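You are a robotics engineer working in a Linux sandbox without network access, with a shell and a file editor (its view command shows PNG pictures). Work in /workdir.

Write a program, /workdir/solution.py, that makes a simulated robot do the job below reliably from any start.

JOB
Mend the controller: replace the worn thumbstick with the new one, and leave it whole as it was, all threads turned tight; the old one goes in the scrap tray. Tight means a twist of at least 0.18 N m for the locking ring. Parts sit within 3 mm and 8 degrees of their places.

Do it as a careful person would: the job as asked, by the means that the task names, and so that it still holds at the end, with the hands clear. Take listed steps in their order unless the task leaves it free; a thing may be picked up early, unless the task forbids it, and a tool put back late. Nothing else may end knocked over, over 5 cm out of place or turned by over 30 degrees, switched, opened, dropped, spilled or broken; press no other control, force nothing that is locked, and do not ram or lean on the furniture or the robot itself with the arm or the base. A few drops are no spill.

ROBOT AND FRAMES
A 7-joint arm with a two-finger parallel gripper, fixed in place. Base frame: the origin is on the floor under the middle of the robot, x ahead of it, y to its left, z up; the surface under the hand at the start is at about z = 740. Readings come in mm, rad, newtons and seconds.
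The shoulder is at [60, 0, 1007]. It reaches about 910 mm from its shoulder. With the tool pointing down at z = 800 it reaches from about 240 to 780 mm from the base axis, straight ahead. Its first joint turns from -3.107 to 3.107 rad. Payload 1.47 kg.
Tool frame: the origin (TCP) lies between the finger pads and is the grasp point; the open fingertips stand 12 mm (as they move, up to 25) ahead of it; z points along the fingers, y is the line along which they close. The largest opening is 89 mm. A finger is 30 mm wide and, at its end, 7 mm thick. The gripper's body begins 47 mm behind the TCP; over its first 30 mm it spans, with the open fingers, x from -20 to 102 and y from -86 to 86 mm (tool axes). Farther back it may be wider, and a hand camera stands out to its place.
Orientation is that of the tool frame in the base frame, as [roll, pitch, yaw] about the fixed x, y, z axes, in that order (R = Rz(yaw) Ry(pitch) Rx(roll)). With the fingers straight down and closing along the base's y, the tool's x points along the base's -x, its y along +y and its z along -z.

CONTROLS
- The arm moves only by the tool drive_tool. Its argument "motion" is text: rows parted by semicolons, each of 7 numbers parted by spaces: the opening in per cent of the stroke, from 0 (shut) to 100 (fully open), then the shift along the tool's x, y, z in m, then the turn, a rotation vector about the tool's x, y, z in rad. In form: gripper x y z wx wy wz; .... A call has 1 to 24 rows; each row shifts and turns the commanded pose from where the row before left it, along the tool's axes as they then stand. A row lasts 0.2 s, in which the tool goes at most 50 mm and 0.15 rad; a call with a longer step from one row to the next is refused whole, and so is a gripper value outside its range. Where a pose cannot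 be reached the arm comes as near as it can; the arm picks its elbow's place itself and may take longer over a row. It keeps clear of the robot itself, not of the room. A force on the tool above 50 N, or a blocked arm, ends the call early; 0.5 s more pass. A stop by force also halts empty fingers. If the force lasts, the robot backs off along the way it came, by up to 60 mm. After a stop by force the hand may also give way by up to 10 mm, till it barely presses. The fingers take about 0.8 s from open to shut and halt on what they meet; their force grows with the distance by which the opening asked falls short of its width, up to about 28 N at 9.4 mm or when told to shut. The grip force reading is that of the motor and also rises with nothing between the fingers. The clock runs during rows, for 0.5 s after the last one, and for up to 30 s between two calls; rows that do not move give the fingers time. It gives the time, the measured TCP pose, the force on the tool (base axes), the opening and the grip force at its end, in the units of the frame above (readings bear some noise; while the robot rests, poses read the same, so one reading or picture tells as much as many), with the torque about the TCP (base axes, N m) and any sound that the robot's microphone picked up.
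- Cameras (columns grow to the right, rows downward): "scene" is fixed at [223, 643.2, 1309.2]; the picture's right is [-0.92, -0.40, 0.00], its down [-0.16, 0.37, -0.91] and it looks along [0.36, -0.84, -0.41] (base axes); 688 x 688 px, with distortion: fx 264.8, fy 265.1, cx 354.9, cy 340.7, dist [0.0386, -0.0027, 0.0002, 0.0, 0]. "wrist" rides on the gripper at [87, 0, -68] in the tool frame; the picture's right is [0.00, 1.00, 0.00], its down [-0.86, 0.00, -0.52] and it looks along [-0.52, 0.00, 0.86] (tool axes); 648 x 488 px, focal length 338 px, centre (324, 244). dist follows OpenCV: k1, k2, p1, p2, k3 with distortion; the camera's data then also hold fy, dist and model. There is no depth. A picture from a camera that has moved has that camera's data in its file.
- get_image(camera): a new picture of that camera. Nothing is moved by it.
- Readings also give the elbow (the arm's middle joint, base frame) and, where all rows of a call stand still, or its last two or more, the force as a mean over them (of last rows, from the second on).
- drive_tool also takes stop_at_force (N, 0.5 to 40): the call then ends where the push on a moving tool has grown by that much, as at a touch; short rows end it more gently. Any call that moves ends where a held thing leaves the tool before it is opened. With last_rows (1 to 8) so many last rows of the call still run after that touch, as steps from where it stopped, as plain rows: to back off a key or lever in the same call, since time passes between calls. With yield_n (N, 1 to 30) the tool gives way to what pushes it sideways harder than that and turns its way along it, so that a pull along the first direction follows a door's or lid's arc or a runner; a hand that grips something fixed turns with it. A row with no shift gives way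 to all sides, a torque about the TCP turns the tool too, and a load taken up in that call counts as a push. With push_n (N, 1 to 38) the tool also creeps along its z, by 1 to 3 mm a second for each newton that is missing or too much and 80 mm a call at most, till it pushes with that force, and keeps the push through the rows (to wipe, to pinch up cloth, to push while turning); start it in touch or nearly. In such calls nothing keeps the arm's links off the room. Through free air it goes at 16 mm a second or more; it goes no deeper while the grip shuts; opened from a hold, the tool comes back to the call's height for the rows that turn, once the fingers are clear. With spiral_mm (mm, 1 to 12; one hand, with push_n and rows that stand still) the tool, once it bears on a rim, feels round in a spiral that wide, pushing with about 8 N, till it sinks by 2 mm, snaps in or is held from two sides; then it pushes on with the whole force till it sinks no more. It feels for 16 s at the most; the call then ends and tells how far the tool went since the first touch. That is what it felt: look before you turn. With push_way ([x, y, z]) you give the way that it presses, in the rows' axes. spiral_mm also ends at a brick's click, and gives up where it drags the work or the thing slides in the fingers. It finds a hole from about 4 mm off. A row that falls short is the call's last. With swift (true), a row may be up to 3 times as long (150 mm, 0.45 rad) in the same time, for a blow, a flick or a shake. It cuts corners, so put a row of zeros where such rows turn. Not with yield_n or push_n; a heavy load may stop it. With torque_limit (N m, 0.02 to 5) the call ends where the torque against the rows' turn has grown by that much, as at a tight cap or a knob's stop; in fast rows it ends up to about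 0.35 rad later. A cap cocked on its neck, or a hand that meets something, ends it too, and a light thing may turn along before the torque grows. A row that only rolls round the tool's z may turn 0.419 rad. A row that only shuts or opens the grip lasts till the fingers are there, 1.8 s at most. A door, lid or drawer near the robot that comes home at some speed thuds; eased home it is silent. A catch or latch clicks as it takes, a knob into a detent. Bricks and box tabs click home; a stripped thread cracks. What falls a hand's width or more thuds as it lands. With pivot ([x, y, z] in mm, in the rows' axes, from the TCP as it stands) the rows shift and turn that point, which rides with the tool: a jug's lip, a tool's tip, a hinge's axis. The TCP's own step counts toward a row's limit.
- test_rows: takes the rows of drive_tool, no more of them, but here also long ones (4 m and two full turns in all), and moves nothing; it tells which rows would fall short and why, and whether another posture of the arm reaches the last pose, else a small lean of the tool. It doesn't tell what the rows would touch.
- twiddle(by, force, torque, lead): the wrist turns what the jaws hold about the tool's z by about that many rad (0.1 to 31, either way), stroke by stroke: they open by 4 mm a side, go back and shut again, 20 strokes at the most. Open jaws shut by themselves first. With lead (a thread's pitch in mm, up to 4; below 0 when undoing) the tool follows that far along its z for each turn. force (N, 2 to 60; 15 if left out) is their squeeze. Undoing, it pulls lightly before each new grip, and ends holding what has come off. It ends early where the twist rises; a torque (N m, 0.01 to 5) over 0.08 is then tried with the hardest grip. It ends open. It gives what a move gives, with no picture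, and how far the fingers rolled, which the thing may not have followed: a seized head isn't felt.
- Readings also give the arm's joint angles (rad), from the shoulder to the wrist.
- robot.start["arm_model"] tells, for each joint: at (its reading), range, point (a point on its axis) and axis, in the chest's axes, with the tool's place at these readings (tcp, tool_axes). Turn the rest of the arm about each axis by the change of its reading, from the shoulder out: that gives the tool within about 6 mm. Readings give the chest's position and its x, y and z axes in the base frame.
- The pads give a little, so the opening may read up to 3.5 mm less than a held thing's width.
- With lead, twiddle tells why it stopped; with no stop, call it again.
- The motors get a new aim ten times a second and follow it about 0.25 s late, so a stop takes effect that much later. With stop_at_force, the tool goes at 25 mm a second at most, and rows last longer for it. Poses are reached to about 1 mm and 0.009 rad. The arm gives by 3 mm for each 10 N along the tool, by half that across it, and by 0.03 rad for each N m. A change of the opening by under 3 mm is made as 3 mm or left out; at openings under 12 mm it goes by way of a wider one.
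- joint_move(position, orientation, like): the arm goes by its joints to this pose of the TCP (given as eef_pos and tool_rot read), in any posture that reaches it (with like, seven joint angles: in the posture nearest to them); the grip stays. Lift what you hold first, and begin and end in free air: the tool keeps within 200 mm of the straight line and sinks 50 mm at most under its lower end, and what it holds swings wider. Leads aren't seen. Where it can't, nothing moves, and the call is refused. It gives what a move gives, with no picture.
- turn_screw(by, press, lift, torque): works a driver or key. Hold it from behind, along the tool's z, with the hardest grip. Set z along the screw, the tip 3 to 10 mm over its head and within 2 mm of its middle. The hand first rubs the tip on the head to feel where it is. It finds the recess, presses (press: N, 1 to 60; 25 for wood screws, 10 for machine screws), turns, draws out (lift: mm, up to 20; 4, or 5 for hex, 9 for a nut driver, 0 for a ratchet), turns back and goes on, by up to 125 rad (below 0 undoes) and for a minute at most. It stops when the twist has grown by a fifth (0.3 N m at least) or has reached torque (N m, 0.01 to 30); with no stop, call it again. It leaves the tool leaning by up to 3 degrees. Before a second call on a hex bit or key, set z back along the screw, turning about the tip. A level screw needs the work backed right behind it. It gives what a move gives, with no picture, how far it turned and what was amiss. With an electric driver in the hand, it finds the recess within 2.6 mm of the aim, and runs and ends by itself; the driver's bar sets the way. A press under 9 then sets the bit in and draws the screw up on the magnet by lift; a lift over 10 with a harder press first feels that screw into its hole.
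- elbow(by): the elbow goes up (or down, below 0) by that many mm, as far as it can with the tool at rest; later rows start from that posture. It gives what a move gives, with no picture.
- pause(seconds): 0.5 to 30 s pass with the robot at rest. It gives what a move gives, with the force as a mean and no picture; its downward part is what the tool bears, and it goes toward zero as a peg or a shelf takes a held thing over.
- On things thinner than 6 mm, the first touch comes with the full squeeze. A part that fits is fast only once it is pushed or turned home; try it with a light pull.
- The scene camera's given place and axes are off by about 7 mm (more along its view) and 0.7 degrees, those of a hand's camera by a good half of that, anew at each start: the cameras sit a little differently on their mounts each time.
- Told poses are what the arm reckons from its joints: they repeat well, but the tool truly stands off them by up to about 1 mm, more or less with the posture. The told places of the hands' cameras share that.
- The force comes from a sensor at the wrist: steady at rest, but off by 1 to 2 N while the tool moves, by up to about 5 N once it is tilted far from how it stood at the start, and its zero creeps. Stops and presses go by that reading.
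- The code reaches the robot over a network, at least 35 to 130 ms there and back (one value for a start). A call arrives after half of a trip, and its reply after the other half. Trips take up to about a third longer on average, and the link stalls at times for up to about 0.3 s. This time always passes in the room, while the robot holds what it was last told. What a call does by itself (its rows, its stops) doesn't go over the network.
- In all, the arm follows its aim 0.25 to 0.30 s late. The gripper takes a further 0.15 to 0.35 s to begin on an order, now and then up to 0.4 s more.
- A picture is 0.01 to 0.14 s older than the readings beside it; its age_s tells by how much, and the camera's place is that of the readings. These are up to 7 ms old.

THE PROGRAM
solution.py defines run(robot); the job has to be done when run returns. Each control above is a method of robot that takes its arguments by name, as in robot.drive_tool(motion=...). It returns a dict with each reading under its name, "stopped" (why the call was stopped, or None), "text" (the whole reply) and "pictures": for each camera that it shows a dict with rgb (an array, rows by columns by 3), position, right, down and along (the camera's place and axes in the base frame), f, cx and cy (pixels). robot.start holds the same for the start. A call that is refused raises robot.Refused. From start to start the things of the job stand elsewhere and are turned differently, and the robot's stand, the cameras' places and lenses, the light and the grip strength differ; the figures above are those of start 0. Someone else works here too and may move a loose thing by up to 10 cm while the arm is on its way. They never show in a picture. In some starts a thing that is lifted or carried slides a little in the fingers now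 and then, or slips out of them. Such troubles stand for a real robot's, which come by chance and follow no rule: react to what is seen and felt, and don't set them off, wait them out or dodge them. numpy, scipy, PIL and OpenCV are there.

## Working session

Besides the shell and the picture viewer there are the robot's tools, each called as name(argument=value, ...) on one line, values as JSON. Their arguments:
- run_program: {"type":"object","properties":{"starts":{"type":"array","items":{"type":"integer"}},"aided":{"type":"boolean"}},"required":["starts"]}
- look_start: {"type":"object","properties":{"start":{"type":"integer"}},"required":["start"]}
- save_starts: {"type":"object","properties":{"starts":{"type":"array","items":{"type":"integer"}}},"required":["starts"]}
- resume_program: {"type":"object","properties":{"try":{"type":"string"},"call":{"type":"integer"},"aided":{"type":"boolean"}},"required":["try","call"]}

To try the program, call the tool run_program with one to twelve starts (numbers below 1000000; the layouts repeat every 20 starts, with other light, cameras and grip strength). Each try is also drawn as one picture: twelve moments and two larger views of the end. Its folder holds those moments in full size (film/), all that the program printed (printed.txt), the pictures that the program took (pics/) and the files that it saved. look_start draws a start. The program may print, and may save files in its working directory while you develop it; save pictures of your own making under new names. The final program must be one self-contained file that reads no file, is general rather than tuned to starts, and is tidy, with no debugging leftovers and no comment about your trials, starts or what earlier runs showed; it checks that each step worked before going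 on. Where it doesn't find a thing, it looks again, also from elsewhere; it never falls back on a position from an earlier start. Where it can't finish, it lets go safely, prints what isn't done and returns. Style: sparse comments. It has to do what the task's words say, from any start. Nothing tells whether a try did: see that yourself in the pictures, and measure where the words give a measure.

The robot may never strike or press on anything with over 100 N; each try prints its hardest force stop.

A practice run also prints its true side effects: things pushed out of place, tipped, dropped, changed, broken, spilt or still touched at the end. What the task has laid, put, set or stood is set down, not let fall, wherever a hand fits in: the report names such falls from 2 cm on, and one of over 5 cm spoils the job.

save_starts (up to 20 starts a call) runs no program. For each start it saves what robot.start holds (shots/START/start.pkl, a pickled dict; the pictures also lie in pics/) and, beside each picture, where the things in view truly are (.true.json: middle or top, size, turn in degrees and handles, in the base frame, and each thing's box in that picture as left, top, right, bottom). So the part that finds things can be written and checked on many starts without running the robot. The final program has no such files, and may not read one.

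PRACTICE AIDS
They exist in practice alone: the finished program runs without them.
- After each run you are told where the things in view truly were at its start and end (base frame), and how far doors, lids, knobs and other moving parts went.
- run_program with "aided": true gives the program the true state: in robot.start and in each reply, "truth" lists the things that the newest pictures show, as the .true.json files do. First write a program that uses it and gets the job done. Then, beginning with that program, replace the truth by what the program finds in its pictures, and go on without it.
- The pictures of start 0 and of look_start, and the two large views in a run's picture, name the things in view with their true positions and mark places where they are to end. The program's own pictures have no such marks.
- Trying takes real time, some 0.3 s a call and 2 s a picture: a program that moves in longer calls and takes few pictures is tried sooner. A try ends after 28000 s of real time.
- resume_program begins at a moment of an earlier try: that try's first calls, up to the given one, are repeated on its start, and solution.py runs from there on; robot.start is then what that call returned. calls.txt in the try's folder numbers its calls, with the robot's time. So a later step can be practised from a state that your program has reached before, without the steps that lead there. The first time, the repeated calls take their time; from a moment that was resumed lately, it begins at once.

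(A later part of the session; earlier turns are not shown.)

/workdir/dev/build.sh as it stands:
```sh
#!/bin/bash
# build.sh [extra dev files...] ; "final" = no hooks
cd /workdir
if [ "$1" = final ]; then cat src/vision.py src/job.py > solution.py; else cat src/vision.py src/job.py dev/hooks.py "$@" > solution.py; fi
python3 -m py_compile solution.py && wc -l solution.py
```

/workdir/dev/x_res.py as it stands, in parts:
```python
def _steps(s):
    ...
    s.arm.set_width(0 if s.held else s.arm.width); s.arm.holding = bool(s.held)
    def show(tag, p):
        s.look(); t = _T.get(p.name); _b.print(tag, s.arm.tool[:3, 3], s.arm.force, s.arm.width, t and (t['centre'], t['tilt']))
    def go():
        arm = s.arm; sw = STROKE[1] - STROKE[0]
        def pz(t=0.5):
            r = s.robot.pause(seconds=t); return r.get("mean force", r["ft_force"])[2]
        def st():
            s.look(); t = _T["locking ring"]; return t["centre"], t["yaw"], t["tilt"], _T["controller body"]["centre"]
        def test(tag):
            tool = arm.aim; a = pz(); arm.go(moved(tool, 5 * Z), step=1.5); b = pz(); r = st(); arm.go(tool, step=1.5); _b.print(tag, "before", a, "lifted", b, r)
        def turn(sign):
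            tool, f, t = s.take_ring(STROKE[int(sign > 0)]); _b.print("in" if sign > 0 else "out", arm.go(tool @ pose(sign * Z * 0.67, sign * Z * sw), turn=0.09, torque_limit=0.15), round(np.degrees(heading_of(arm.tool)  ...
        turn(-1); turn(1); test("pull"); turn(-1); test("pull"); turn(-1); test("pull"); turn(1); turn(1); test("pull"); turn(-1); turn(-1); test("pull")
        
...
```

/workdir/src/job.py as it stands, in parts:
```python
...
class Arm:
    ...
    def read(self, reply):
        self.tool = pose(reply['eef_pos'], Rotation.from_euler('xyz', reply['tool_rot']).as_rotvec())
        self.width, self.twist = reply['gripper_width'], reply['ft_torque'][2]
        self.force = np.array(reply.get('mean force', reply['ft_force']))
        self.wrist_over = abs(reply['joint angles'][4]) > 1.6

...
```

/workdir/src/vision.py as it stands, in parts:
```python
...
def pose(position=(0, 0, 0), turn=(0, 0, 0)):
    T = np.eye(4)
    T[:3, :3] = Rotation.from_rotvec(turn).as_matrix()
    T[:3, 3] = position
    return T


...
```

resume_program(try="034_start16", call=55, aided=true)

```text
start 16: the program ran to its end; ended at 239 s after 68 calls; force stops 0; side effects: none; picture: runs/038_start16/film.png
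truly, at the start (base frame, mm): new thumbstick middle [654.0, 386.0, 759.0], turned -74.0 degrees; face plate middle [625.0, 200.0, 784.0], turned -90.0 degrees; locking ring middle [625.0, 200.0, 777.0], turned -90.0 degrees; worn thumbstick middle [630.0, 200.0, 785.0], turned -90.0 degrees; scrap tray top [625.0, -20.0, 744.0], turned -90.0 degrees; controller body middle [587.0, 200.0, 763.0], turned -90.0 degrees; spares tray middle [654.0, 386.0, 746.0], turned -80.0 degrees
truly, at the end (base frame, mm): new thumbstick middle [654.0, 386.0, 759.0], turned -74.0 degrees; face plate middle [624.0, 201.0, 784.0], turned -89.0 degrees; locking ring middle [624.0, 201.0, 781.0], turned 147.0 degrees; worn thumbstick middle [629.0, 202.0, 785.0], turned -89.0 degrees; scrap tray top [625.0, -20.0, 744.0], turned -90.0 degrees; controller body middle [586.0, 201.0, 763.0], turned -89.0 degrees; scrap tray middle [625.0, -20.0, 752.0], turned -90.0 degrees; spares tray middle [654.0, 386.0, 746.0], turned -80.0 degrees
out True 5 -0.03 ([624.0, 201.0, 781.0], 30.0, 0, [586.0, 200.0, 764.0])
in False -120 0.03 ([624.0, 200.0, 783.0], -90.0, 1, [586.0, 201.0, 765.0])
pull before 0.27 lifted -0.6 ([623.0, 200.0, 786.0], -90.0, 4, [586.0, 201.0, 767.0])
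out False 120 0.0 ([624.0, 201.0, 781.0], 30.0, 0, [586.0, 201.0, 764.0])
pull before 0.4 lifted -0.34 ([623.0, 202.0, 786.0], 30.0, 0, [586.0, 201.0, 766.0])
out False 120 -0.02 ([623.0, 203.0, 783.0], 150.0, 0, [586.0, 201.0, 764.0])
pull before 0.99 lifted 0.11 ([623.0, 203.0, 787.0], 150.0, 0, [586.0, 201.0, 767.0])
in False -120 0.01 ([624.0, 201.0, 782.0], 27.0, 1, [586.0, 201.0, 764.0])
in False -120 0.02 ([624.0, 200.0, 782.0], -92.0, 1, [586.0, 201.0, 765.0])
pull before 0.11 lifted -0.56 ([623.0, 200.0, 785.0], -92.0, 3, [586.0, 201.0, 767.0])
out False 120 -0.04 ([624.0, 201.0, 781.0], 27.0, 1, [586.0, 201.0, 764.0])
out False 120 -0.02 ([624.0, 202.0, 782.0], 148.0, 0, [586.0, 201.0, 764.0])
pull before 0.83 lifted -0.06 ([623.0, 203.0, 786.0], 148.0, 0, [586.0, 201.0, 766.0])
The controller is mended.
```

```bash
cd /workdir && ls runs | tail -8; cut -c1-230 runs/038_start16/log.txt | head -90; echo; cat runs/036_start16/printed.txt
```

```text
034_start19
034_start3
034_start6
034_start9
035_start16
036_start16
037_start16
038_start16
   #1 t121 [624.2, 199.3, 798.8] [-3.14, 0.0, 2.808] e [0.1 0.  0.1] F [-0.38, 0.07, -0.13] T [-0.03, -0.06, -0.02] w 67.8 q [ 0.3  0.6  0.1  1.7 -0.1  0.8 -2.4] 
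   #2 t125 [621.4, 201.4, 803.1] [-3.139, -0.003, 0.7] e [ 0.2  0.3 -0. ] F [-0.4, 0.0, 0.0] T [0.01, -0.05, -0.01] w 67.5 q [ 0.6  0.6 -0.3  1.7  0.2  0.9 -0.5] 
   #3 t127 [622.6, 199.9, 804.1] [3.135, 0.002, 0.696] e [ 1.4 -1.2  1. ] F [0.66, -1.02, -0.05] T [-0.19, -0.15, 0.0] w 55.7 q [ 0.6  0.6 -0.3  1.7  0.2  0.9 -0.5] 
   #4 t128 [622.0, 199.3, 804.1] [3.138, 0.002, 0.792] e [ 0.8 -1.8  0.4] F [-0.4, -1.8, 0.1] T [-0.04, -0.08, -0.03] w 56.0 q [ 0.6  0.6 -0.3  1.7  0.2  0.9 -0.6] torque_limit=0.15 STOP stopped in row 3: the torque grew by the am
   #5 pic 0
   #6 t129 [622.0, 199.3, 804.1] [3.138, 0.002, 0.792] e [0. 0. 0.] F [-0.23, -0.56, -0.2] T [0.0, -0.06, -0.02] w 68.5 q [ 0.6  0.6 -0.3  1.7  0.2  0.9 -0.6] 
   #7 t133 [621.3, 202.4, 802.8] [3.141, 0.002, 2.796] e [ 0.1  1.2 -0.3] F [-0.7, 0.4, -0.4] T [-0.06, -0.1, -0.01] w 68.5 q [ 0.3  0.6  0.1  1.7 -0.1  0.9 -2.4] 
   #8 t135 [621.4, 201.9, 802.8] [3.141, 0.002, 2.794] e [ 0.2  0.7 -0.3] F [-0.59, -0.07, -0.17] T [-0.03, -0.1, -0.01] w 56.3 q [ 0.3  0.6  0.1  1.7 -0.1  0.9 -2.4] 
   #9 t140 [624.9, 200.8, 804.5] [3.135, -0.011, 0.695] e [ 3.7 -0.4  2.1] F [5.8, 0.4, 0.2] T [-0.1, -0.24, 0.03] w 56.3 q [ 0.6  0.6 -0.3  1.7  0.2  0.9 -0.5] torque_limit=0.15 
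   #10 pic 1
   #11 t141 [624.9, 200.9, 804.5] [3.135, -0.011, 0.695] e [ 3.7 -0.3  2.1] F [6.08, 0.43, 0.27] T [-0.08, -0.2, 0.02] w 56.3 q [ 0.6  0.6 -0.3  1.7  0.2  0.9 -0.5] seconds=0.5 
   #12 t143 [624.1, 200.6, 807.6] [3.136, -0.007, 0.693] e [ 2.9 -0.6  0.2] F [4.4, -0.5, -0.7] T [-0.05, -0.31, 0.02] w 56.3 q [ 0.6  0.6 -0.3  1.7  0.2  0.9 -0.5] 
   #13 t144 [624.1, 200.6, 807.6] [3.136, -0.007, 0.693] e [ 2.9 -0.6  0.2] F [4.36, -0.58, -0.6] T [-0.06, -0.29, 0.02] w 56.3 q [ 0.6  0.6 -0.3  1.7  0.2  0.9 -0.5] seconds=0.5 
   #14 pic 2
   #15 t145 [624.8, 201.0, 805.3] [3.138, -0.007, 0.691] e [ 3.6 -0.2  2.9] F [5.6, -0.4, 1.3] T [-0.07, -0.16, 0.01] w 56.3 q [ 0.6  0.6 -0.3  1.7  0.2  0.9 -0.5] 
   #16 t147 [624.9, 201.0, 805.1] [3.138, -0.007, 0.69] e [ 3.7 -0.2  2.7] F [-0.16, 0.19, -0.29] T [-0.03, -0.11, 0.0] w 67.5 q [ 0.6  0.6 -0.3  1.7  0.2  0.9 -0.5] 
   #17 t148 [621.6, 201.7, 803.3] [3.14, 0.001, 0.698] e [0.4 0.5 0.2] F [-0.3, 0.4, -0.5] T [-0.07, -0.04, -0.01] w 67.5 q [ 0.6  0.6 -0.3  1.7  0.2  0.9 -0.5] 
   #18 t149 [623.1, 200.7, 804.3] [3.138, -0.005, 0.694] e [ 1.9 -0.5  1.2] F [1.52, -0.71, 0.0] T [-0.01, -0.18, 0.0] w 56.3 q [ 0.6  0.6 -0.3  1.7  0.2  0.9 -0.5] 
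   #19 t155 [623.5, 200.9, 804.8] [3.14, 0.007, 2.787] e [ 2.3 -0.3  1.1] F [3.1, -0.7, 0.3] T [-0.06, -0.06, 0.0] w 56.3 q [ 0.2  0.6  0.1  1.7 -0.1  0.9 -2.4] torque_limit=0.15 
   #20 pic 3
   #21 t156 [623.5, 200.9, 804.8] [3.14, 0.007, 2.787] e [ 2.3 -0.3  1.1] F [3.28, -0.47, 0.4] T [-0.1, -0.05, -0.01] w 56.3 q [ 0.2  0.6  0.1  1.7 -0.1  0.9 -2.4] seconds=0.5 
   #22 t157 [622.8, 201.2, 809.2] [3.14, 0.006, 2.789] e [1.6 0.  0.5] F [2.9, -0.5, -0.3] T [0.05, -0.1, 0.0] w 56.3 q [ 0.2  0.6  0.1  1.7 -0.1  0.9 -2.4] 
   #23 t158 [622.8, 201.2, 809.3] [3.14, 0.006, 2.789] e [1.6 0.  0.6] F [2.86, -0.23, -0.34] T [0.01, -0.11, 0.0] w 56.3 q [ 0.2  0.6  0.1  1.7 -0.1  0.9 -2.4] seconds=0.5 
   #24 pic 4
   #25 t160 [623.5, 201.2, 805.6] [3.14, 0.007, 2.788] e [2.3 0.  1.9] F [1.9, -1.4, 1.7] T [-0.05, -0.18, -0.02] w 56.3 q [ 0.2  0.6  0.1  1.7 -0.1  0.9 -2.4] 
   #26 t161 [621.4, 201.8, 804.1] [-3.141, -0.004, 2.787] e [0.2 0.6 0.4] F [0.83, -0.72, 0.41] T [0.02, -0.02, 0.0] w 68.5 q [ 0.2  0.6  0.1  1.7 -0.1  0.9 -2.4] 
   #27 t165 [621.3, 202.0, 802.7] [-3.138, 0.0, 0.695] e [ 0.1  0.8 -0.4] F [-0.5, 0.3, 0.3] T [-0.04, -0.07, -0.02] w 68.5 q [ 0.6  0.6 -0.3  1.7  0.2  0.9 -0.5] 
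   #28 t167 [622.3, 200.2, 803.5] [3.136, 0.0, 0.691] e [ 1.1 -1.   0.4] F [0.61, -1.38, 0.7] T [-0.09, -0.05, -0.01] w 55.7 q [ 0.6  0.6 -0.3  1.7  0.2  0.9 -0.5] 
   #29 t172 [624.3, 201.5, 805.5] [3.137, 0.005, 2.791] e [3.1 0.3 1.8] F [4.7, -0.6, 0.8] T [-0.1, -0.14, -0.02] w 55.7 q [ 0.2  0.6  0.1  1.7 -0.1  0.9 -2.4] torque_limit=0.15 
   #30 pic 5
   #31 t173 [624.3, 201.5, 805.5] [3.137, 0.005, 2.791] e [3.1 0.3 1.8] F [4.68, -0.81, 0.99] T [-0.07, -0.11, -0.02] w 55.7 q [ 0.2  0.6  0.1  1.7 -0.1  0.9 -2.4] seconds=0.5 
   #32 t175 [623.7, 201.8, 809.3] [3.136, 0.003, 2.792] e [2.5 0.6 0.6] F [3.4, -0.2, 0.1] T [-0.03, -0.17, -0.02] w 55.7 q [ 0.2  0.6  0.1  1.7 -0.1  0.9 -2.4] 
   #33 t176 [623.7, 201.8, 809.4] [3.136, 0.003, 2.792] e [2.5 0.6 0.7] F [3.23, -0.26, 0.11] T [-0.04, -0.18, -0.02] w 55.7 q [ 0.2  0.6  0.1  1.7 -0.1  0.9 -2.4] seconds=0.5 
   #34 pic 6
   #35 t177 [624.0, 201.7, 806.1] [3.136, 0.005, 2.792] e [2.8 0.5 2.4] F [4.9, -0.7, 0.4] T [0.03, -0.11, -0.01] w 55.7 q [ 0.2  0.6  0.1  1.7 -0.1  0.9 -2.4] 
   #36 t179 [624.0, 201.8, 806.1] [3.136, 0.005, 2.794] e [2.8 0.6 2.4] F [0.12, -0.61, -0.06] T [0.05, -0.05, -0.01] w 67.8 q [ 0.2  0.6  0.1  1.7 -0.1  0.9 -2.4] 
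   #37 t180 [622.1, 201.5, 802.9] [-3.14, 0.0, 2.793] e [ 0.9  0.3 -0.2] F [-0.3, 0.3, -0.3] T [-0.05, -0.06, -0.02] w 67.8 q [ 0.2  0.6  0.1  1.7 -0.1  0.9 -2.4] 
   #38 t182 [622.2, 201.4, 803.2] [-3.14, 0.0, 2.793] e [1.  0.2 0.1] F [-0.34, 0.32, -0.22] T [-0.07, -0.06, -0.02] w 56.0 q [ 0.2  0.6  0.1  1.7 -0.1  0.9 -2.4] 
   #39 t187 [624.9, 201.4, 803.7] [3.14, -0.005, 0.698] e [3.7 0.2 1.3] F [5.1, -0.2, 0.4] T [0.04, -0.15, 0.01] w 55.7 q [ 0.6  0.6 -0.3  1.7  0.2  0.9 -0.5] torque_limit=0.15 
   #40 pic 7
   #41 t189 [625.0, 201.5, 803.3] [3.14, -0.005, 0.696] e [3.8 0.3 0.9] F [-0.23, 0.07, -0.37] T [-0.02, -0.11, -0.01] w 67.8 q [ 0.6  0.6 -0.3  1.7  0.2  0.9 -0.5] 
   #42 t192 [621.4, 202.0, 802.6] [-3.14, -0.002, 2.796] e [ 0.2  0.8 -0.5] F [-0.8, 0.2, -0.2] T [-0.04, -0.12, -0.01] w 67.8 q [ 0.2  0.6  0.1  1.7 -0.1  0.9 -2.4] 
   #43 t194 [621.5, 201.7, 803.4] [-3.138, -0.002, 2.794] e [0.3 0.5 0.3] F [-0.73, 0.16, -0.12] T [-0.09, -0.06, -0.01] w 56.3 q [ 0.2  0.6  0.1  1.7 -0.1  0.9 -2.4] 
   #44 t200 [625.1, 201.2, 804.5] [3.138, -0.01, 0.697] e [3.9 0.  2.1] F [6.1, -0.2, 0.0] T [0.01, -0.25, 0.02] w 56.3 q [ 0.5  0.6 -0.2  1.7  0.2  0.9 -0.5] torque_limit=0.15 
   #45 pic 8
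   #46 t201 [625.0, 201.1, 804.6] [3.138, -0.01, 0.697] e [ 3.8 -0.1  2.2] F [6.17, -0.09, 0.11] T [-0.01, -0.26, 0.01] w 56.3 q [ 0.5  0.6 -0.2  1.7  0.2  0.9 -0.5] seconds=0.5 
   #47 t202 [624.4, 200.7, 807.7] [3.138, -0.007, 0.696] e [ 3.2 -0.5  0.3] F [4.5, -0.5, -0.6] T [-0.01, -0.23, 0.01] w 56.3 q [ 0.5  0.6 -0.2  1.7  0.2  0.9 -0.5] 
   #48 t204 [624.4, 200.7, 807.8] [3.138, -0.007, 0.696] e [ 3.2 -0.5  0.4] F [4.53, -0.25, -0.56] T [-0.06, -0.23, 0.01] w 56.3 q [ 0.5  0.6 -0.2  1.7  0.2  0.9 -0.5] seconds=0.5 
   #49 pic 9
   #50 t205 [625.1, 201.0, 805.0] [3.141, -0.008, 0.696] e [ 3.9 -0.2  2.6] F [5.6, 0.3, 0.8] T [-0.02, -0.11, -0.02] w 56.3 q [ 0.5  0.6 -0.2  1.7  0.2  0.9 -0.5] 
   #51 t207 [625.2, 201.0, 804.6] [3.141, -0.007, 0.695] e [ 4.  -0.2  2.2] F [0.0, 0.21, -0.29] T [-0.04, -0.02, -0.01] w 68.5 q [ 0.5  0.6 -0.2  1.7  0.2  0.9 -0.5] 
   #52 t207 [621.5, 201.2, 803.2] [-3.141, 0.002, 0.694] e [0.3 0.  0.1] F [-0.8, 0.0, -0.1] T [0.0, -0.09, -0.02] w 68.5 q [ 0.5  0.6 -0.2  1.7  0.2  0.9 -0.5] 
   #53 t209 [623.4, 200.1, 803.7] [3.14, -0.007, 0.695] e [ 2.2 -1.1  0.6] F [1.85, -0.73, -0.03] T [-0.04, -0.13, 0.01] w 56.3 q [ 0.5  0.6 -0.2  1.7  0.2  0.9 -0.5] 
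   #54 t215 [623.7, 200.5, 805.1] [3.135, 0.005, 2.787] e [ 2.5 -0.7  1.4] F [4.2, -0.2, -0.1] T [-0.08, -0.15, -0.04] w 56.3 q [ 0.2  0.6  0.2  1.7 -0.1  0.9 -2.4] torque_limit=0.15 
   #55 pic 10
   #56 t217 [623.7, 200.5, 805.1] [3.135, 0.005, 2.787] e [ 2.5 -0.7  1.4] F [0.02, 0.21, -0.19] T [-0.04, -0.05, -0.02] w 68.5 q [ 0.2  0.6  0.2  1.7 -0.1  0.9 -2.4] 
   #57 t221 [621.2, 201.8, 803.2] [-3.142, -0.003, 0.693] e [0.  0.6 0.1] F [-0.4, 0.3, 0.0] T [-0.05, -0.05, -0.01] w 68.5 q [ 0.5  0.6 -0.2  1.7  0.2  0.9 -0.5] 
   #58 t223 [622.8, 200.2, 803.9] [3.14, 0.0, 0.693] e [ 1.6 -1.   0.8] F [0.3, -1.21, 0.78] T [-0.12, -0.15, -0.01] w 55.7 q [ 0.5  0.6 -0.2  1.7  0.2  0.9 -0.5] 
   #59 t228 [624.1, 201.1, 805.8] [3.138, 0.002, 2.791] e [ 2.9 -0.1  2.1] F [5.3, -1.3, 0.9] T [-0.1, -0.07, -0.02] w 55.7 q [ 0.2  0.6  0.2  1.7 -0.1  0.9 -2.4] torque_limit=0.15 
   #60 pic 11
   #61 t229 [624.1, 201.0, 805.8] [3.138, 0.002, 2.789] e [ 2.9 -0.2  2.1] F [5.18, -1.44, 0.83] T [-0.1, -0.1, -0.02] w 55.7 q [ 0.2  0.6  0.2  1.7 -0.1  0.9 -2.4] seconds=0.5 
   #62 t231 [623.3, 202.0, 809.6] [3.136, 0.002, 2.791] e [2.1 0.8 0.9] F [4.1, -0.3, 0.0] T [-0.07, -0.1, -0.02] w 55.7 q [ 0.2  0.6  0.2  1.7 -0.1  0.9 -2.4] 
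   #63 t232 [623.3, 202.1, 809.7] [3.136, 0.002, 2.791] e [2.1 0.9 1. ] F [3.89, -0.23, -0.06] T [-0.07, -0.14, -0.02] w 55.7 q [ 0.2  0.6  0.2  1.7 -0.1  0.9 -2.4] seconds=0.5 
   #64 pic 12
   #65 t233 [624.1, 201.3, 805.8] [3.138, 0.002, 2.791] e [2.9 0.1 2.1] F [3.7, -1.8, 1.4] T [-0.1, -0.15, -0.01] w 55.7 q [ 0.2  0.6  0.2  1.7 -0.1  0.9 -2.4] 
WITHDRAW
   #66 t235 [624.1, 201.4, 805.8] [3.138, 0.003, 2.791] e [2.9 0.2 2.1] F [-0.15, -0.08, -0.37] T [-0.05, -0.1, -0.01] w 70.1 q [ 0.2  0.6  0.2  1.7 -0.1  0.9 -2.4] 
   #67 t236 [621.3, 201.7, 851.5] [3.14, 0.002, 2.791] e [ 0.1  0.5 -0.4] F [-0.5, -0.3, 0.1] T [0.04, -0.07, -0.01] w 70.1 q [ 0.2  0.5  0.2  1.6 -0.1  1.  -2.4] 
   #68 t239 [483.5, 151.8, 1029.7] [-3.142, 0.0, 1.822] e [-0.3  0.5 -0.2] F [-0.5, 0.4, -0.2] T [-0.07, -0.07, -0.01] w 70.1 q [ 0.2 -0.1  0.1  2.   0.   1.3 -1.5] 
cpu 0

noise [-0.13, -0.13, -0.14, -0.1, -0.13, -0.13] [-0.12, -0.1, -0.11, -0.08, -0.11, -0.13] ([624.0, 200.0, 781.0], 29.0, 0)
plain pull before -0.09 lifted -1.6 ([624.0, 200.0, 785.0], 30.0, 1) twist -0.01
True 4.519461558813374 -0.02 ([624.0, 201.0, 781.0], 30.0, 0)
after undo before 0.31 lifted -1.55 ([624.0, 202.0, 786.0], 30.0, 0) twist -0.02
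in False ([624.0, 200.0, 781.0], -90.0, 0)
after in before 0.81 lifted -0.18 ([623.0, 200.0, 785.0], -90.0, 3) twist -0.03
out False 120.02871436730194 0.02 ([624.0, 202.0, 781.0], 30.0, 0)
after out before -0.04 lifted -0.32 ([623.0, 202.0, 785.0], 30.0, 0) twist 0.0
out False 120.19991202743019 0.0 ([623.0, 203.0, 783.0], 149.0, 1)
after out before 0.64 lifted -0.03 ([623.0, 203.0, 787.0], 149.0, 1) twist 0.0
The controller is mended.
```

```bash
cd /workdir && grep -n "" runs/034_start16/log.txt | cut -c1-200 | sed -n 28,100p
```

```text
28:   #23 t41 [624.1, 198.7, 852.4] [-3.138, -0.002, 0.716] e [ 0.2 -0.6  0.5] F [-0.2, 0.3, 0.1] T [-0.04, -0.03, 0.0] w 70.1 q [ 0.6  0.6 -0.3  1.6  0.2  1.  -0.5] 
29:   #24 t42 [624.8, 198.6, 829.8] [-3.138, -0.004, 0.717] e [ 0.9 -0.7  1.6] F [-0.2, 0.2, 1.1] T [-0.03, -0.03, -0.01] w 70.1 q [ 0.6  0.6 -0.3  1.6  0.2  0.9 -0.5] 
30:   #25 t44 [623.6, 199.2, 806.6] [3.136, 0.0, 0.717] e [-0.3 -0.2 -1.7] F [-0.2, 0.3, 0.0] T [-0.07, -0.03, -0.01] w 70.1 q [ 0.6  0.6 -0.3  1.7  0.2  0.9 -0.5] stop_at_force=5 
31:   #26 t46 [623.4, 199.6, 798.7] [-3.138, -0.002, 0.719] e [-0.5  0.3  0.4] F [-0.5, 0.0, 0.2] T [-0.01, -0.08, -0.02] w 70.1 q [ 0.6  0.6 -0.3  1.7  0.3  0.9 -0.5] stop_at_force=5 
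32:   #27 t48 [623.5, 199.4, 799.1] [-3.14, -0.004, 0.718] e [ 0.1 -0.2  0.4] F [-0.87, -0.22, 1.57] T [-0.03, -0.03, -0.02] w 56.3 q [ 0.6  0.6 -0.3  1.7  0.3  0.9 -0.5] 
33:   #28 t51 [624.4, 200.0, 799.8] [-3.14, 0.002, 2.812] e [0.5 0.7 0.9] F [1.9, 1.1, 2.1] T [-0.07, -0.12, 0.01] w 56.3 q [ 0.3  0.6  0.1  1.7 -0.1  0.9 -2.4] 
34:   #29 t53 [623.8, 199.1, 799.0] [-3.138, 0.0, 2.805] e [-0.1 -0.2  0.1] F [0.17, 0.59, 0.69] T [-0.06, -0.11, 0.0] w 68.5 q [ 0.3  0.6  0.1  1.7 -0.1  0.9 -2.4] 
35:   #30 t56 [624.3, 199.1, 798.2] [-3.138, 0.004, 0.716] e [ 0.4 -0.2 -0.1] F [0.0, -0.1, -0.1] T [0.0, 0.01, 0.01] w 68.5 q [ 0.6  0.7 -0.3  1.7  0.3  0.9 -0.5] 
36:   #31 t58 [624.2, 199.3, 798.5] [-3.138, 0.002, 0.716] e [ 0.3 -0.   0.2] F [-0.36, 0.01, -0.03] T [-0.05, -0.08, -0.01] w 55.7 q [ 0.6  0.7 -0.3  1.7  0.3  0.9 -0.5] 
37:   #32 t62 [624.1, 199.7, 799.2] [-3.137, 0.0, 2.805] e [0.2 0.4 0.3] F [-0.4, 0.3, 0.1] T [0.0, -0.1, 0.01] w 55.7 q [ 0.3  0.6  0.1  1.7 -0.1  0.9 -2.4] 
38:   #33 t63 [624.0, 199.7, 799.2] [-3.137, 0.0, 2.805] e [0.1 0.4 0.3] F [-0.57, 0.12, 0.07] T [-0.01, -0.12, 0.0] w 67.8 q [ 0.3  0.6  0.1  1.7 -0.1  0.9 -2.4] 
39:   #34 t67 [624.2, 198.7, 797.9] [-3.138, 0.0, 0.712] e [ 0.3 -0.6 -0.4] F [0.3, -0.1, 0.5] T [0.01, 0.05, -0.01] w 67.8 q [ 0.6  0.7 -0.3  1.7  0.3  0.9 -0.5] 
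40:   #35 t69 [623.9, 199.5, 798.3] [-3.138, 0.0, 0.715] e [-0.   0.2  0. ] F [-0.24, -0.1, 0.52] T [0.0, -0.04, -0.01] w 56.3 q [ 0.6  0.7 -0.3  1.7  0.3  0.9 -0.5] 
41:   #36 t73 [624.2, 200.0, 799.1] [-3.136, -0.003, 2.808] e [0.3 0.7 0.2] F [0.0, 0.6, -0.1] T [-0.07, 0.01, 0.0] w 56.3 q [ 0.3  0.6  0.1  1.7 -0.1  0.9 -2.4] 
42:   #37 t74 [624.1, 200.0, 799.1] [-3.136, -0.003, 2.806] e [0.2 0.7 0.2] F [-0.12, 0.29, -0.1] T [-0.06, 0.0, -0.02] w 67.5 q [ 0.3  0.6  0.1  1.7 -0.1  0.9 -2.4] 
43:   #38 t78 [624.1, 199.2, 798.1] [-3.138, 0.0, 0.712] e [ 0.2 -0.1 -0.2] F [-0.7, 0.4, 0.2] T [-0.05, -0.09, -0.01] w 67.5 q [ 0.6  0.7 -0.3  1.7  0.2  0.9 -0.5] 
44:   #39 t80 [624.1, 199.6, 798.4] [-3.138, 0.0, 0.714] e [0.2 0.3 0.1] F [-0.54, 0.27, 0.09] T [-0.02, -0.11, -0.01] w 56.3 q [ 0.6  0.6 -0.3  1.7  0.2  0.9 -0.5] 
45:   #40 t83 [624.2, 199.6, 798.8] [-3.137, -0.003, 2.805] e [ 0.3  0.3 -0.1] F [-0.5, 0.8, -0.3] T [-0.08, -0.06, 0.0] w 56.3 q [ 0.3  0.6  0.1  1.7 -0.1  0.9 -2.4] 
46:   #41 t85 [624.2, 199.6, 798.7] [-3.137, -0.003, 2.805] e [ 0.3  0.3 -0.2] F [-0.4, 0.53, -0.37] T [-0.08, -0.06, -0.02] w 67.5 q [ 0.3  0.6  0.1  1.7 -0.1  0.9 -2.4] 
47:   #42 t88 [624.4, 199.0, 798.2] [-3.14, 0.0, 0.712] e [ 0.5 -0.3 -0.1] F [-0.3, 0.0, -0.6] T [0.0, -0.04, -0.02] w 67.5 q [ 0.6  0.7 -0.3  1.7  0.2  0.9 -0.5] 
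48:   #43 t90 [624.3, 199.2, 798.3] [-3.14, 0.0, 0.714] e [ 0.4 -0.1  0. ] F [-0.54, -0.07, -0.27] T [-0.01, -0.05, -0.02] w 55.7 q [ 0.6  0.7 -0.3  1.7  0.2  0.9 -0.5] 
49:   #44 t94 [624.2, 199.7, 798.7] [-3.138, -0.002, 2.806] e [ 0.3  0.4 -0.2] F [-0.6, 0.6, 0.3] T [-0.03, -0.09, -0.03] w 55.7 q [ 0.3  0.6  0.1  1.7 -0.1  0.9 -2.4] 
50:   #45 t95 [624.2, 199.6, 798.6] [-3.138, -0.002, 2.806] e [ 0.3  0.3 -0.3] F [-0.49, 0.46, 0.07] T [-0.06, -0.05, -0.02] w 67.8 q [ 0.3  0.6  0.1  1.7 -0.1  0.9 -2.4] 
51:   #46 t99 [624.0, 199.9, 798.5] [-3.138, 0.0, 0.708] e [0.1 0.6 0.2] F [-0.6, 0.0, -0.2] T [0.01, -0.08, -0.01] w 67.8 q [ 0.6  0.7 -0.3  1.7  0.2  0.9 -0.5] 
52:   #47 t101 [624.0, 199.8, 798.6] [-3.14, 0.0, 0.71] e [0.1 0.5 0.3] F [-0.42, 0.02, -0.22] T [-0.02, -0.07, -0.01] w 56.3 q [ 0.6  0.7 -0.3  1.7  0.2  0.9 -0.5] 
53:   #48 t105 [624.3, 199.9, 799.2] [-3.138, -0.002, 2.81] e [0.4 0.6 0.3] F [-0.6, 0.9, -0.1] T [-0.05, -0.06, -0.02] w 56.3 q [ 0.3  0.6  0.1  1.7 -0.1  0.9 -2.4] 
54:   #49 t106 [624.3, 199.8, 799.1] [-3.136, -0.002, 2.81] e [0.4 0.5 0.2] F [-0.55, 0.46, -0.13] T [-0.06, -0.08, -0.02] w 67.5 q [ 0.3  0.6  0.1  1.7 -0.1  0.9 -2.4] 
55:   #50 t110 [624.1, 198.6, 798.8] [-3.14, 0.0, 0.714] e [ 0.2 -0.7  0.5] F [0.1, 0.0, 0.2] T [-0.01, 0.01, -0.02] w 67.5 q [ 0.6  0.6 -0.3  1.7  0.2  0.9 -0.5] 
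56:   #51 t112 [623.8, 199.7, 798.6] [-3.14, 0.0, 0.714] e [-0.1  0.4  0.3] F [-0.06, 0.42, 0.12] T [-0.1, -0.01, 0.0] w 56.3 q [ 0.6  0.6 -0.3  1.7  0.2  0.9 -0.5] 
57:   #52 t115 [624.3, 199.4, 798.8] [-3.142, 0.002, 2.81] e [ 0.4  0.1 -0.1] F [-0.8, 0.2, -0.1] T [-0.04, -0.11, -0.01] w 56.3 q [ 0.3  0.6  0.1  1.7 -0.1  0.8 -2.4] 
58:  hold locking ring  [] (array([ 0.4, -0. , -0.6]), 'ERR [-0.  -0.5  0.1] yaw 0.0 tilt 0.0/0')
59:   #53 t118 [623.8, 199.4, 803.8] [-3.141, 0.002, 2.808] e [-0.1  0.1 -0.1] F [-0.15, 0.03, -0.53] T [-0.04, -0.04, -0.01] w 56.3 q [ 0.3  0.6  0.1  1.7 -0.1  0.9 -2.4] 
60:   #54 t119 [623.8, 199.3, 798.8] [-3.14, 0.0, 2.808] e [-0.1 -0.  -0.1] F [-0.2, 0.1, 0.0] T [-0.05, -0.01, -0.02] w 56.3 q [ 0.3  0.6  0.1  1.7 -0.1  0.8 -2.4] 
61:   #55 t120 [623.8, 199.3, 798.7] [-3.14, 0.0, 2.808] e [-0.1 -0.  -0.2] F [-0.29, 0.06, -0.18] T [-0.01, -0.05, -0.02] w 67.8 q [ 0.3  0.6  0.1  1.7 -0.1  0.8 -2.4] 
62:   #56 t124 [623.9, 199.9, 798.5] [-3.141, 0.002, 0.709] e [-0.   0.6  0.2] F [-0.4, -0.1, 0.1] T [0.0, -0.04, -0.02] w 67.5 q [ 0.6  0.7 -0.3  1.7  0.2  0.9 -0.5] 
63:   #57 t126 [623.9, 199.5, 798.5] [-3.141, 0.004, 0.709] e [-0.   0.2  0.2] F [-0.75, 0.03, 0.05] T [-0.03, -0.1, -0.01] w 55.7 q [ 0.6  0.7 -0.3  1.7  0.2  0.9 -0.5] 
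64:   #58 t130 [624.1, 200.8, 799.5] [-3.14, 0.0, 2.796] e [0.2 1.5 0.6] F [1.7, 2.8, -0.3] T [0.07, -0.12, -0.59] w 56.0 q [ 0.3  0.6  0.1  1.7 -0.1  0.9 -2.4] 
65:  hold locking ring  [] (array([-0.3,  0. ,  0.1]), 'ERR [ 0.4 -0.3 -0.9] yaw 0.0 tilt 0.0/1')
66:   #59 t132 [623.1, 201.5, 803.4] [3.142, -0.001, 2.806] e [-0.8  2.2 -0.5] F [0.86, 3.27, -1.63] T [0.12, -0.18, -0.26] w 56.0 q [ 0.3  0.6  0.1  1.7 -0.1  0.9 -2.4] 
67:   #60 t133 [624.1, 201.0, 800.2] [3.142, -0.002, 2.801] e [0.2 1.7 1.3] F [0.6, 2.8, 1.8] T [0.06, -0.04, -0.36] w 56.0 q [ 0.3  0.6  0.1  1.7 -0.1  0.9 -2.4] 
68:   #61 t135 [623.9, 199.3, 799.0] [3.142, -0.002, 2.811] e [-0.  -0.   0.1] F [0.15, 1.26, 0.53] T [-0.1, -0.05, 0.0] w 68.5 q [ 0.3  0.6  0.1  1.7 -0.1  0.9 -2.4] 
69:   #62 t138 [624.0, 199.3, 798.6] [-3.14, 0.003, 0.71] e [ 0.1 -0.   0.3] F [0.1, 0.2, -0.1] T [-0.04, 0.01, -0.01] w 68.5 q [ 0.6  0.7 -0.3  1.7  0.2  0.9 -0.5] 
70:   #63 t140 [623.9, 199.4, 798.5] [-3.14, 0.003, 0.71] e [-0.   0.1  0.2] F [-0.18, 0.4, -0.45] T [-0.06, -0.04, -0.01] w 56.0 q [ 0.6  0.7 -0.3  1.7  0.2  0.9 -0.5] 
71:   #64 t144 [624.2, 200.8, 799.7] [3.141, -0.005, 2.793] e [0.3 1.5 0.8] F [1.5, 2.8, -0.1] T [0.04, -0.21, -0.59] w 56.0 q [ 0.3  0.6  0.1  1.7 -0.1  0.9 -2.4] 
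72:  hold locking ring  [] (array([-0.3, -0. ,  0.3]), 'ERR [ 0.4 -0.3 -0.9] yaw 0.0 tilt 0.0/1')
73:   #65 t146 [623.1, 201.8, 803.2] [3.14, 0.002, 2.806] e [-0.8  2.5 -0.7] F [0.62, 3.34, -1.59] T [0.1, -0.23, -0.29] w 56.0 q [ 0.3  0.6  0.1  1.7 -0.1  0.9 -2.4] 
74:   #66 t148 [624.1, 201.2, 800.8] [3.14, -0.001, 2.801] e [0.2 1.9 1.9] F [0.3, 3.3, 1.8] T [0.0, -0.04, -0.39] w 56.0 q [ 0.3  0.6  0.1  1.7 -0.1  0.9 -2.4] 
75:   #67 t149 [623.8, 199.7, 798.7] [3.14, 0.0, 2.81] e [-0.1  0.4 -0.2] F [-0.51, 0.88, 0.25] T [-0.04, -0.08, -0.02] w 68.5 q [ 0.2  0.6  0.1  1.7 -0.1  0.8 -2.4] 
76:   #68 t153 [624.0, 200.2, 798.2] [-3.142, 0.003, 0.716] e [ 0.1  0.9 -0.1] F [-0.2, -0.7, -0.1] T [0.09, -0.03, -0.02] w 68.5 q [ 0.6  0.7 -0.3  1.7  0.2  0.9 -0.5] 
77:   #69 t154 [623.6, 199.6, 797.9] [-3.14, 0.005, 0.714] e [-0.3  0.3 -0.4] F [-0.79, -0.31, -0.16] T [0.05, -0.09, 0.0] w 56.0 q [ 0.6  0.7 -0.3  1.7  0.2  0.9 -0.5] 
78:   #70 t158 [624.2, 200.9, 799.0] [-3.14, -0.004, 2.794] e [0.3 1.6 0.1] F [1.8, 2.5, -0.1] T [0.1, -0.07, -0.57] w 56.0 q [ 0.3  0.6  0.1  1.7 -0.1  0.9 -2.4] 
79:  hold locking ring  [] (array([-0.3,  0. , -0.4]), 'ERR [ 0.4 -1.2 -0.9] yaw 0.0 tilt 0.0/0')
80:   #71 t160 [623.4, 201.7, 803.3] [-3.142, -0.005, 2.805] e [-0.5  2.4 -0.6] F [0.57, 3.45, -1.52] T [0.04, -0.21, -0.28] w 56.0 q [ 0.3  0.6  0.1  1.7 -0.1  0.9 -2.4] 
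81:   #72 t162 [623.9, 201.2, 800.7] [-3.142, -0.005, 2.803] e [-0.   1.9  1.8] F [0.2, 2.4, 1.7] T [0.12, -0.09, -0.33] w 56.0 q [ 0.3  0.6  0.1  1.7 -0.1  0.9 -2.4] 
82:   #73 t163 [623.7, 199.3, 798.8] [-3.14, 0.0, 2.806] e [-0.2 -0.  -0.1] F [-0.5, 0.86, 0.77] T [0.0, -0.09, -0.02] w 68.5 q [ 0.3  0.6  0.1  1.7 -0.1  0.8 -2.4] 
83:   #74 t167 [623.5, 199.8, 798.6] [-3.14, 0.0, 0.709] e [-0.4  0.5  0.3] F [-0.8, 0.5, 0.0] T [-0.08, -0.1, 0.0] w 68.5 q [ 0.6  0.7 -0.3  1.7  0.3  0.9 -0.5] 
84:   #75 t169 [623.8, 199.6, 799.0] [-3.138, -0.002, 0.711] e [-0.1  0.3  0.7] F [-0.79, 0.17, 0.87] T [-0.03, -0.03, 0.0] w 56.0 q [ 0.6  0.7 -0.3  1.7  0.3  0.9 -0.5] 
85:   #76 t172 [624.3, 200.7, 799.4] [3.14, -0.003, 2.794] e [0.4 1.4 0.5] F [1.9, 3.1, 0.0] T [0.01, -0.14, -0.6] w 56.0 q [ 0.3  0.6  0.1  1.7 -0.1  0.9 -2.4] 
86:  hold locking ring  [] (array([-0.2, -0. ,  0. ]), 'ERR [ 0.4 -0.3 -0.9] yaw 0.0 tilt 0.0/1')
87:   #77 t175 [623.3, 201.4, 803.8] [3.138, -0.005, 2.806] e [-0.6  2.1 -0.1] F [0.83, 3.31, -1.97] T [0.12, -0.11, -0.29] w 56.0 q [ 0.3  0.6  0.1  1.7 -0.1  0.9 -2.4] 
88:   #78 t176 [624.2, 200.8, 800.1] [3.138, -0.005, 2.801] e [0.3 1.5 1.2] F [0.1, 2.7, 1.8] T [0.09, -0.13, -0.36] w 56.0 q [ 0.3  0.6  0.1  1.7 -0.1  0.9 -2.4] 
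89:   #79 t177 [623.8, 199.1, 798.6] [-3.138, -0.002, 2.808] e [-0.1 -0.2 -0.3] F [-0.18, 0.82, 0.49] T [0.0, -0.08, -0.01] w 68.5 q [ 0.3  0.6  0.1  1.7 -0.1  0.9 -2.4] 
90:   #80 t181 [624.1, 199.5, 798.3] [-3.14, 0.002, 0.712] e [0.2 0.2 0. ] F [-0.9, 0.5, -0.1] T [-0.08, -0.12, 0.0] w 68.5 q [ 0.6  0.7 -0.3  1.7  0.2  0.9 -0.5] 
91:   #81 t183 [624.2, 199.5, 798.4] [-3.138, 0.004, 0.712] e [0.3 0.2 0.1] F [-0.76, 0.37, 0.11] T [-0.07, -0.1, -0.01] w 56.0 q [ 0.6  0.7 -0.3  1.7  0.2  0.9 -0.5] 
92:   #82 t187 [624.3, 200.9, 799.6] [3.14, 0.0, 2.794] e [0.4 1.6 0.7] F [0.4, 2.5, 1.5] T [0.07, -0.14, -0.58] w 56.0 q [ 0.3  0.6  0.1  1.7 -0.1  0.9 -2.4] 
93:  hold locking ring  [] (array([-0.2, -0. ,  0.2]), 'ERR [ 0.5 -0.1 -0.9] yaw 0.0 tilt 0.0/1')
94:   #83 t189 [623.2, 201.4, 803.5] [3.138, 0.0, 2.807] e [-0.7  2.1 -0.4] F [0.96, 2.56, -1.35] T [0.16, -0.17, -0.26] w 56.0 q [ 0.3  0.6  0.1  1.7 -0.1  0.9 -2.4] 
95:   #84 t190 [624.2, 200.9, 800.3] [3.138, 0.0, 2.803] e [0.3 1.6 1.4] F [0.4, 2.2, 1.7] T [0.14, -0.04, -0.36] w 56.0 q [ 0.3  0.6  0.1  1.7 -0.1  0.9 -2.4] 
96:   #85 t191 [624.1, 199.5, 798.9] [-3.138, -0.007, 2.812] e [0.2 0.2 0. ] F [-0.12, 0.7, 0.32] T [-0.01, -0.05, -0.02] w 68.5 q [ 0.3  0.6  0.1  1.7 -0.1  0.9 -2.4] 
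97:   #86 t195 [624.2, 199.7, 798.6] [-3.14, 0.002, 0.714] e [0.3 0.4 0.3] F [-0.6, 0.0, 0.2] T [0.0, -0.07, -0.01] w 68.5 q [ 0.6  0.7 -0.3  1.7  0.3  0.9 -0.5] 
98:   #87 t197 [624.2, 199.4, 798.5] [-3.14, 0.002, 0.714] e [0.3 0.1 0.2] F [-0.88, 0.12, -0.02] T [-0.01, -0.12, -0.01] w 56.0 q [ 0.6  0.7 -0.3  1.7  0.3  0.9 -0.5] 
99:   #88 t201 [624.5, 200.7, 799.2] [3.138, -0.003, 2.796] e [0.6 1.4 0.3] F [1.9, 2.7, -0.3] T [0.08, -0.11, -0.57] w 56.0 q [ 0.3  0.6  0.1  1.7 -0.1  0.9 -2.4] 
100:  hold locking ring  [] (array([ 0. , -0. , -0.2]), 'ERR [ 0.4 -0.2 -0.9] yaw 0.0 tilt 0.0/1')
```

```bash
cd /workdir && cut -c1-200 runs/036_start16/log.txt | head -40; grep -n calibrate runs/034_start16/log.txt; cat dev/sum.sh
```

```text
   #1 t121 [624.1, 199.3, 798.8] [-3.14, 0.0, 2.808] e [0.  0.  0.1] F [-0.39, 0.06, -0.13] T [-0.01, -0.08, -0.02] w 67.8 q [ 0.3  0.6  0.1  1.7 -0.1  0.8 -2.4] seconds=0.5 
   #2 t122 [624.1, 199.3, 798.8] [-3.14, 0.0, 2.808] e [0.  0.  0.1] F [-0.37, 0.05, -0.13] T [-0.02, -0.06, -0.01] w 67.8 q [ 0.3  0.6  0.1  1.7 -0.1  0.8 -2.4] seconds=0.5 
   #3 t123 [624.1, 199.3, 798.8] [-3.14, 0.0, 2.808] e [0.  0.  0.1] F [-0.38, 0.04, -0.14] T [0.01, -0.03, -0.02] w 67.8 q [ 0.3  0.6  0.1  1.7 -0.1  0.8 -2.4] seconds=0.5 
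   #4 t124 [624.1, 199.3, 798.8] [-3.14, 0.0, 2.808] e [0.  0.  0.1] F [-0.37, 0.06, -0.1] T [-0.05, -0.06, -0.02] w 67.8 q [ 0.3  0.6  0.1  1.7 -0.1  0.8 -2.4] seconds=0.5 
   #5 t126 [624.1, 199.3, 798.8] [-3.14, 0.0, 2.808] e [0.  0.  0.1] F [-0.41, 0.05, -0.13] T [-0.03, -0.06, -0.02] w 67.8 q [ 0.3  0.6  0.1  1.7 -0.1  0.8 -2.4] seconds=0.5 
   #6 t127 [624.1, 199.3, 798.8] [-3.14, 0.0, 2.808] e [0.  0.  0.1] F [-0.41, 0.08, -0.13] T [0.0, -0.11, -0.02] w 67.8 q [ 0.3  0.6  0.1  1.7 -0.1  0.8 -2.4] seconds=0.5 
   #7 t129 [624.1, 199.3, 798.8] [-3.14, 0.0, 2.808] e [0.  0.  0.1] F [-0.4, 0.06, -0.12] T [-0.03, -0.05, -0.02] w 67.8 q [ 0.3  0.6  0.1  1.7 -0.1  0.8 -2.4] seconds=2 
   #8 t132 [624.1, 199.3, 798.8] [-3.14, 0.0, 2.808] e [0.  0.  0.1] F [-0.41, 0.03, -0.1] T [0.03, -0.06, -0.02] w 67.8 q [ 0.3  0.6  0.1  1.7 -0.1  0.8 -2.4] seconds=2 
   #9 t134 [624.1, 199.3, 798.8] [-3.14, 0.0, 2.808] e [0.  0.  0.1] F [-0.4, 0.04, -0.11] T [0.02, -0.07, -0.01] w 67.8 q [ 0.3  0.6  0.1  1.7 -0.1  0.8 -2.4] seconds=2 
   #10 t137 [624.1, 199.3, 798.8] [-3.14, 0.0, 2.808] e [0.  0.  0.1] F [-0.41, 0.03, -0.08] T [0.0, -0.09, -0.02] w 67.8 q [ 0.3  0.6  0.1  1.7 -0.1  0.8 -2.4] seconds=2 
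   #11 t139 [624.1, 199.3, 798.8] [-3.14, 0.0, 2.808] e [0.  0.  0.1] F [-0.42, 0.04, -0.11] T [-0.02, -0.06, -0.02] w 67.8 q [ 0.3  0.6  0.1  1.7 -0.1  0.8 -2.4] seconds=2 
   #12 t142 [624.1, 199.3, 798.8] [-3.14, 0.0, 2.808] e [0.  0.  0.1] F [-0.43, 0.02, -0.13] T [0.01, -0.06, -0.01] w 67.8 q [ 0.3  0.6  0.1  1.7 -0.1  0.8 -2.4] seconds=2 
   #13 pic 0
   #14 t143 [624.1, 199.3, 798.8] [-3.14, 0.0, 2.808] e [0.  0.  0.1] F [-0.42, -0.02, -0.11] T [0.01, -0.05, -0.02] w 67.8 q [ 0.3  0.6  0.1  1.7 -0.1  0.8 -2.4] 
   #15 t144 [621.0, 200.7, 803.1] [-3.14, 0.0, 2.791] e [-0.2 -0.4  0. ] F [-0.5, -0.4, -0.2] T [0.04, -0.06, -0.03] w 67.5 q [ 0.3  0.6  0.1  1.7 -0.1  0.9 -2.4] 
   #16 t146 [621.2, 200.6, 803.6] [-3.14, 0.0, 2.791] e [-0.  -0.5  0.5] F [-0.48, 0.12, -0.08] T [-0.01, -0.07, -0.01] w 56.3 q [ 0.3  0.6  0.1  1.7 -0.1  0.9 -2.4] 
   #17 t147 [620.9, 200.7, 803.6] [-3.14, 0.0, 2.791] e [-0.3 -0.4  0.5] F [-0.48, 0.18, -0.09] T [-0.04, -0.11, -0.02] w 56.3 q [ 0.3  0.6  0.1  1.7 -0.1  0.9 -2.4] seconds=1.0 
   #18 t148 [621.0, 200.6, 807.7] [-3.14, 0.0, 2.791] e [-0.2 -0.5 -0.4] F [-0.7, 0.1, -1.4] T [-0.01, -0.12, -0.01] w 56.3 q [ 0.3  0.6  0.1  1.7 -0.1  0.9 -2.4] 
   #19 t150 [621.1, 200.6, 807.8] [-3.14, 0.0, 2.791] e [-0.1 -0.5 -0.3] F [-0.77, 0.1, -1.6] T [-0.02, -0.12, -0.02] w 56.3 q [ 0.3  0.6  0.1  1.7 -0.1  0.9 -2.4] seconds=1.0 
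   #20 pic 1
   #21 t152 [621.3, 201.2, 804.0] [-3.138, -0.002, 2.791] e [0.1 0.1 0.9] F [-0.8, 0.0, -0.1] T [-0.04, -0.03, -0.01] w 56.3 q [ 0.3  0.6  0.1  1.7 -0.1  0.9 -2.4] 
   #22 t153 [621.4, 201.2, 804.0] [-3.138, -0.002, 2.791] e [0.2 0.1 0.9] F [-0.61, 0.22, -0.02] T [-0.03, -0.07, -0.03] w 68.5 q [ 0.3  0.6  0.1  1.7 -0.1  0.9 -2.4] 
   #23 t157 [621.3, 201.0, 803.0] [-3.14, 0.002, 0.693] e [ 0.1 -0.1 -0.1] F [0.1, -0.6, -0.3] T [0.09, 0.0, -0.02] w 68.5 q [ 0.6  0.6 -0.3  1.7  0.2  0.9 -0.5] 
   #24 t158 [622.1, 199.7, 804.3] [3.136, 0.002, 0.696] e [ 0.9 -1.4  1.2] F [0.36, -2.02, 0.79] T [-0.01, -0.08, -0.05] w 55.7 q [ 0.6  0.6 -0.3  1.7  0.2  0.9 -0.5] 
   #25 t160 [621.8, 199.2, 804.4] [3.136, 0.002, 0.777] e [ 0.6 -1.9  0.7] F [-0.7, -1.6, 0.6] T [-0.07, -0.09, -0.02] w 56.0 q [ 0.6  0.6 -0.3  1.7  0.2  0.9 -0.6] torque_limit=0.15 STOP stopped in r
   #26 pic 2
   #27 t161 [621.9, 199.2, 804.4] [3.136, 0.002, 0.775] e [0.1 0.  0. ] F [-1.41, -1.55, 0.31] T [-0.07, -0.05, 0.01] w 56.0 q [ 0.6  0.6 -0.3  1.7  0.2  0.9 -0.6] seconds=1.0 
   #28 t163 [622.0, 199.9, 808.6] [3.136, 0.0, 0.775] e [ 0.2  0.7 -0.8] F [-0.3, 0.2, -1.4] T [-0.04, -0.06, -0.01] w 56.0 q [ 0.6  0.6 -0.3  1.7  0.2  0.9 -0.6] 
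   #29 t164 [622.0, 199.6, 808.3] [3.136, 0.0, 0.775] e [ 0.2  0.4 -1.1] F [-0.19, 0.19, -1.55] T [-0.06, -0.06, -0.01] w 56.0 q [ 0.6  0.6 -0.3  1.7  0.2  0.9 -0.6] seconds=1.0 
   #30 pic 3
   #31 t166 [622.2, 199.2, 804.2] [3.134, 0.002, 0.775] e [ 0.4  0.  -0.2] F [-0.3, -0.5, -0.8] T [-0.06, -0.15, -0.02] w 56.0 q [ 0.6  0.6 -0.3  1.7  0.2  0.9 -0.6] 
   #32 t167 [622.3, 199.3, 804.3] [3.135, 0.002, 0.78] e [ 0.5  0.1 -0.1] F [-0.5, -0.11, -0.35] T [-0.04, -0.07, -0.01] w 68.5 q [ 0.6  0.6 -0.3  1.7  0.2  0.9 -0.6] 
   #33 t171 [621.8, 201.9, 802.8] [3.136, 0.0, 2.794] e [ 0.5  0.7 -0.3] F [-0.7, 0.1, -0.1] T [-0.02, -0.1, -0.01] w 68.5 q [ 0.2  0.6  0.1  1.7 -0.1  0.8 -2.4] 
   #34 t172 [622.2, 201.0, 803.3] [3.136, 0.0, 2.794] e [ 0.9 -0.2  0.2] F [-0.67, -0.1, 0.01] T [0.0, -0.07, -0.01] w 56.3 q [ 0.2  0.6  0.1  1.7 -0.1  0.8 -2.4] 
   #35 t178 [625.0, 200.8, 803.4] [3.138, -0.009, 0.695] e [ 3.7 -0.4  1.3] F [7.2, 0.2, 0.8] T [0.03, -0.24, -0.01] w 56.3 q [ 0.6  0.6 -0.3  1.7  0.2  0.9 -0.5] torque_limit=0.15 
   #36 pic 4
   #37 t179 [625.0, 200.8, 803.4] [3.138, -0.009, 0.695] e [ 3.7 -0.4  1.3] F [7.46, 0.37, 0.81] T [0.0, -0.26, 0.01] w 56.3 q [ 0.6  0.6 -0.3  1.7  0.2  0.9 -0.5] seconds=1.0 
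   #38 t181 [624.2, 200.9, 807.4] [3.138, -0.005, 0.695] e [ 2.9 -0.3  0.3] F [4.9, -0.1, 0.3] T [-0.03, -0.31, 0.02] w 56.3 q [ 0.6  0.6 -0.3  1.7  0.2  0.9 -0.5] 
   #39 t182 [624.2, 200.8, 807.5] [3.138, -0.005, 0.695] e [ 2.9 -0.4  0.4] F [5.09, -0.24, -0.18] T [-0.01, -0.26, 0.02] w 56.3 q [ 0.6  0.6 -0.3  1.7  0.2  0.9 -0.5] seconds=1.0 
   #40 pic 5
24:  calibrate  [0.99, 0.95, 0.97, 0.97] ('[623.9 199.3 769.9] y0.4 t0.0', array([-0.37, -1.11,  5.5 ]), 'ERR [-1.1 -0.7 -0.1] yaw 0.4 tilt 0.0/0')
#!/bin/bash
# sum.sh PREFIX : short summary of the logs of a batch
for d in /workdir/runs/$1_start*; do
  echo "== $(basename $d) $(grep -o 't[0-9]* ' $d/log.txt | tail -1) pics $(grep -c ' pic ' $d/log.txt) picks $(grep -c '^PICK' $d/log.txt) feel $(grep -c ^FEEL $d/log.txt) touches $(sed -n "/^FEEL/,/= feel/p" $d/log.txt | grep -c STOP) hunts $(grep -c '^HUNT' $d/log.txt) | $(tail -n 3 $d/printed.txt | cut -c1-150 | tr '\n' ' ')"
  grep -nE '^!!|False|Traceback|Error|>>' $d/log.txt | grep -v 'see_in_hand False' | cut -c1-170 | head -${2:-6}
done
```

```bash
cd /workdir && python3 - <<'E'
s=open('dev/x_res.py').read()
s=s.replace("    def show(tag, p):","    s.seat = pose([623.9,199.3,769.9], 0.007*Z)\n    def show(tag, p):")
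s=s.replace('t["centre"], t["yaw"], t["tilt"], _T["controller body"]["centre"]','t["centre"], t["yaw"], t["tilt"], _T["controller body"]["centre"][2]')
s=s.replace('''turn(-1); turn(1); test("pull"); turn(-1); test("pull"); turn(-1); test("pull"); turn(1); turn(1); test("pull"); turn(-1); turn(-1); test("pull")''',
'''turn(-1); turn(1); test("pull"); turn(-1); test("pull"); turn(-1); test("pull"); turn(1); turn(1); test("pull"); turn(-1); test("pull"); turn(-1); test("pull"); turn(-1); test("pull")''')
open('dev/x_res.py','w').write(s)
E
dev/build.sh dev/x_res.py
```

```text
1295 solution.py
```

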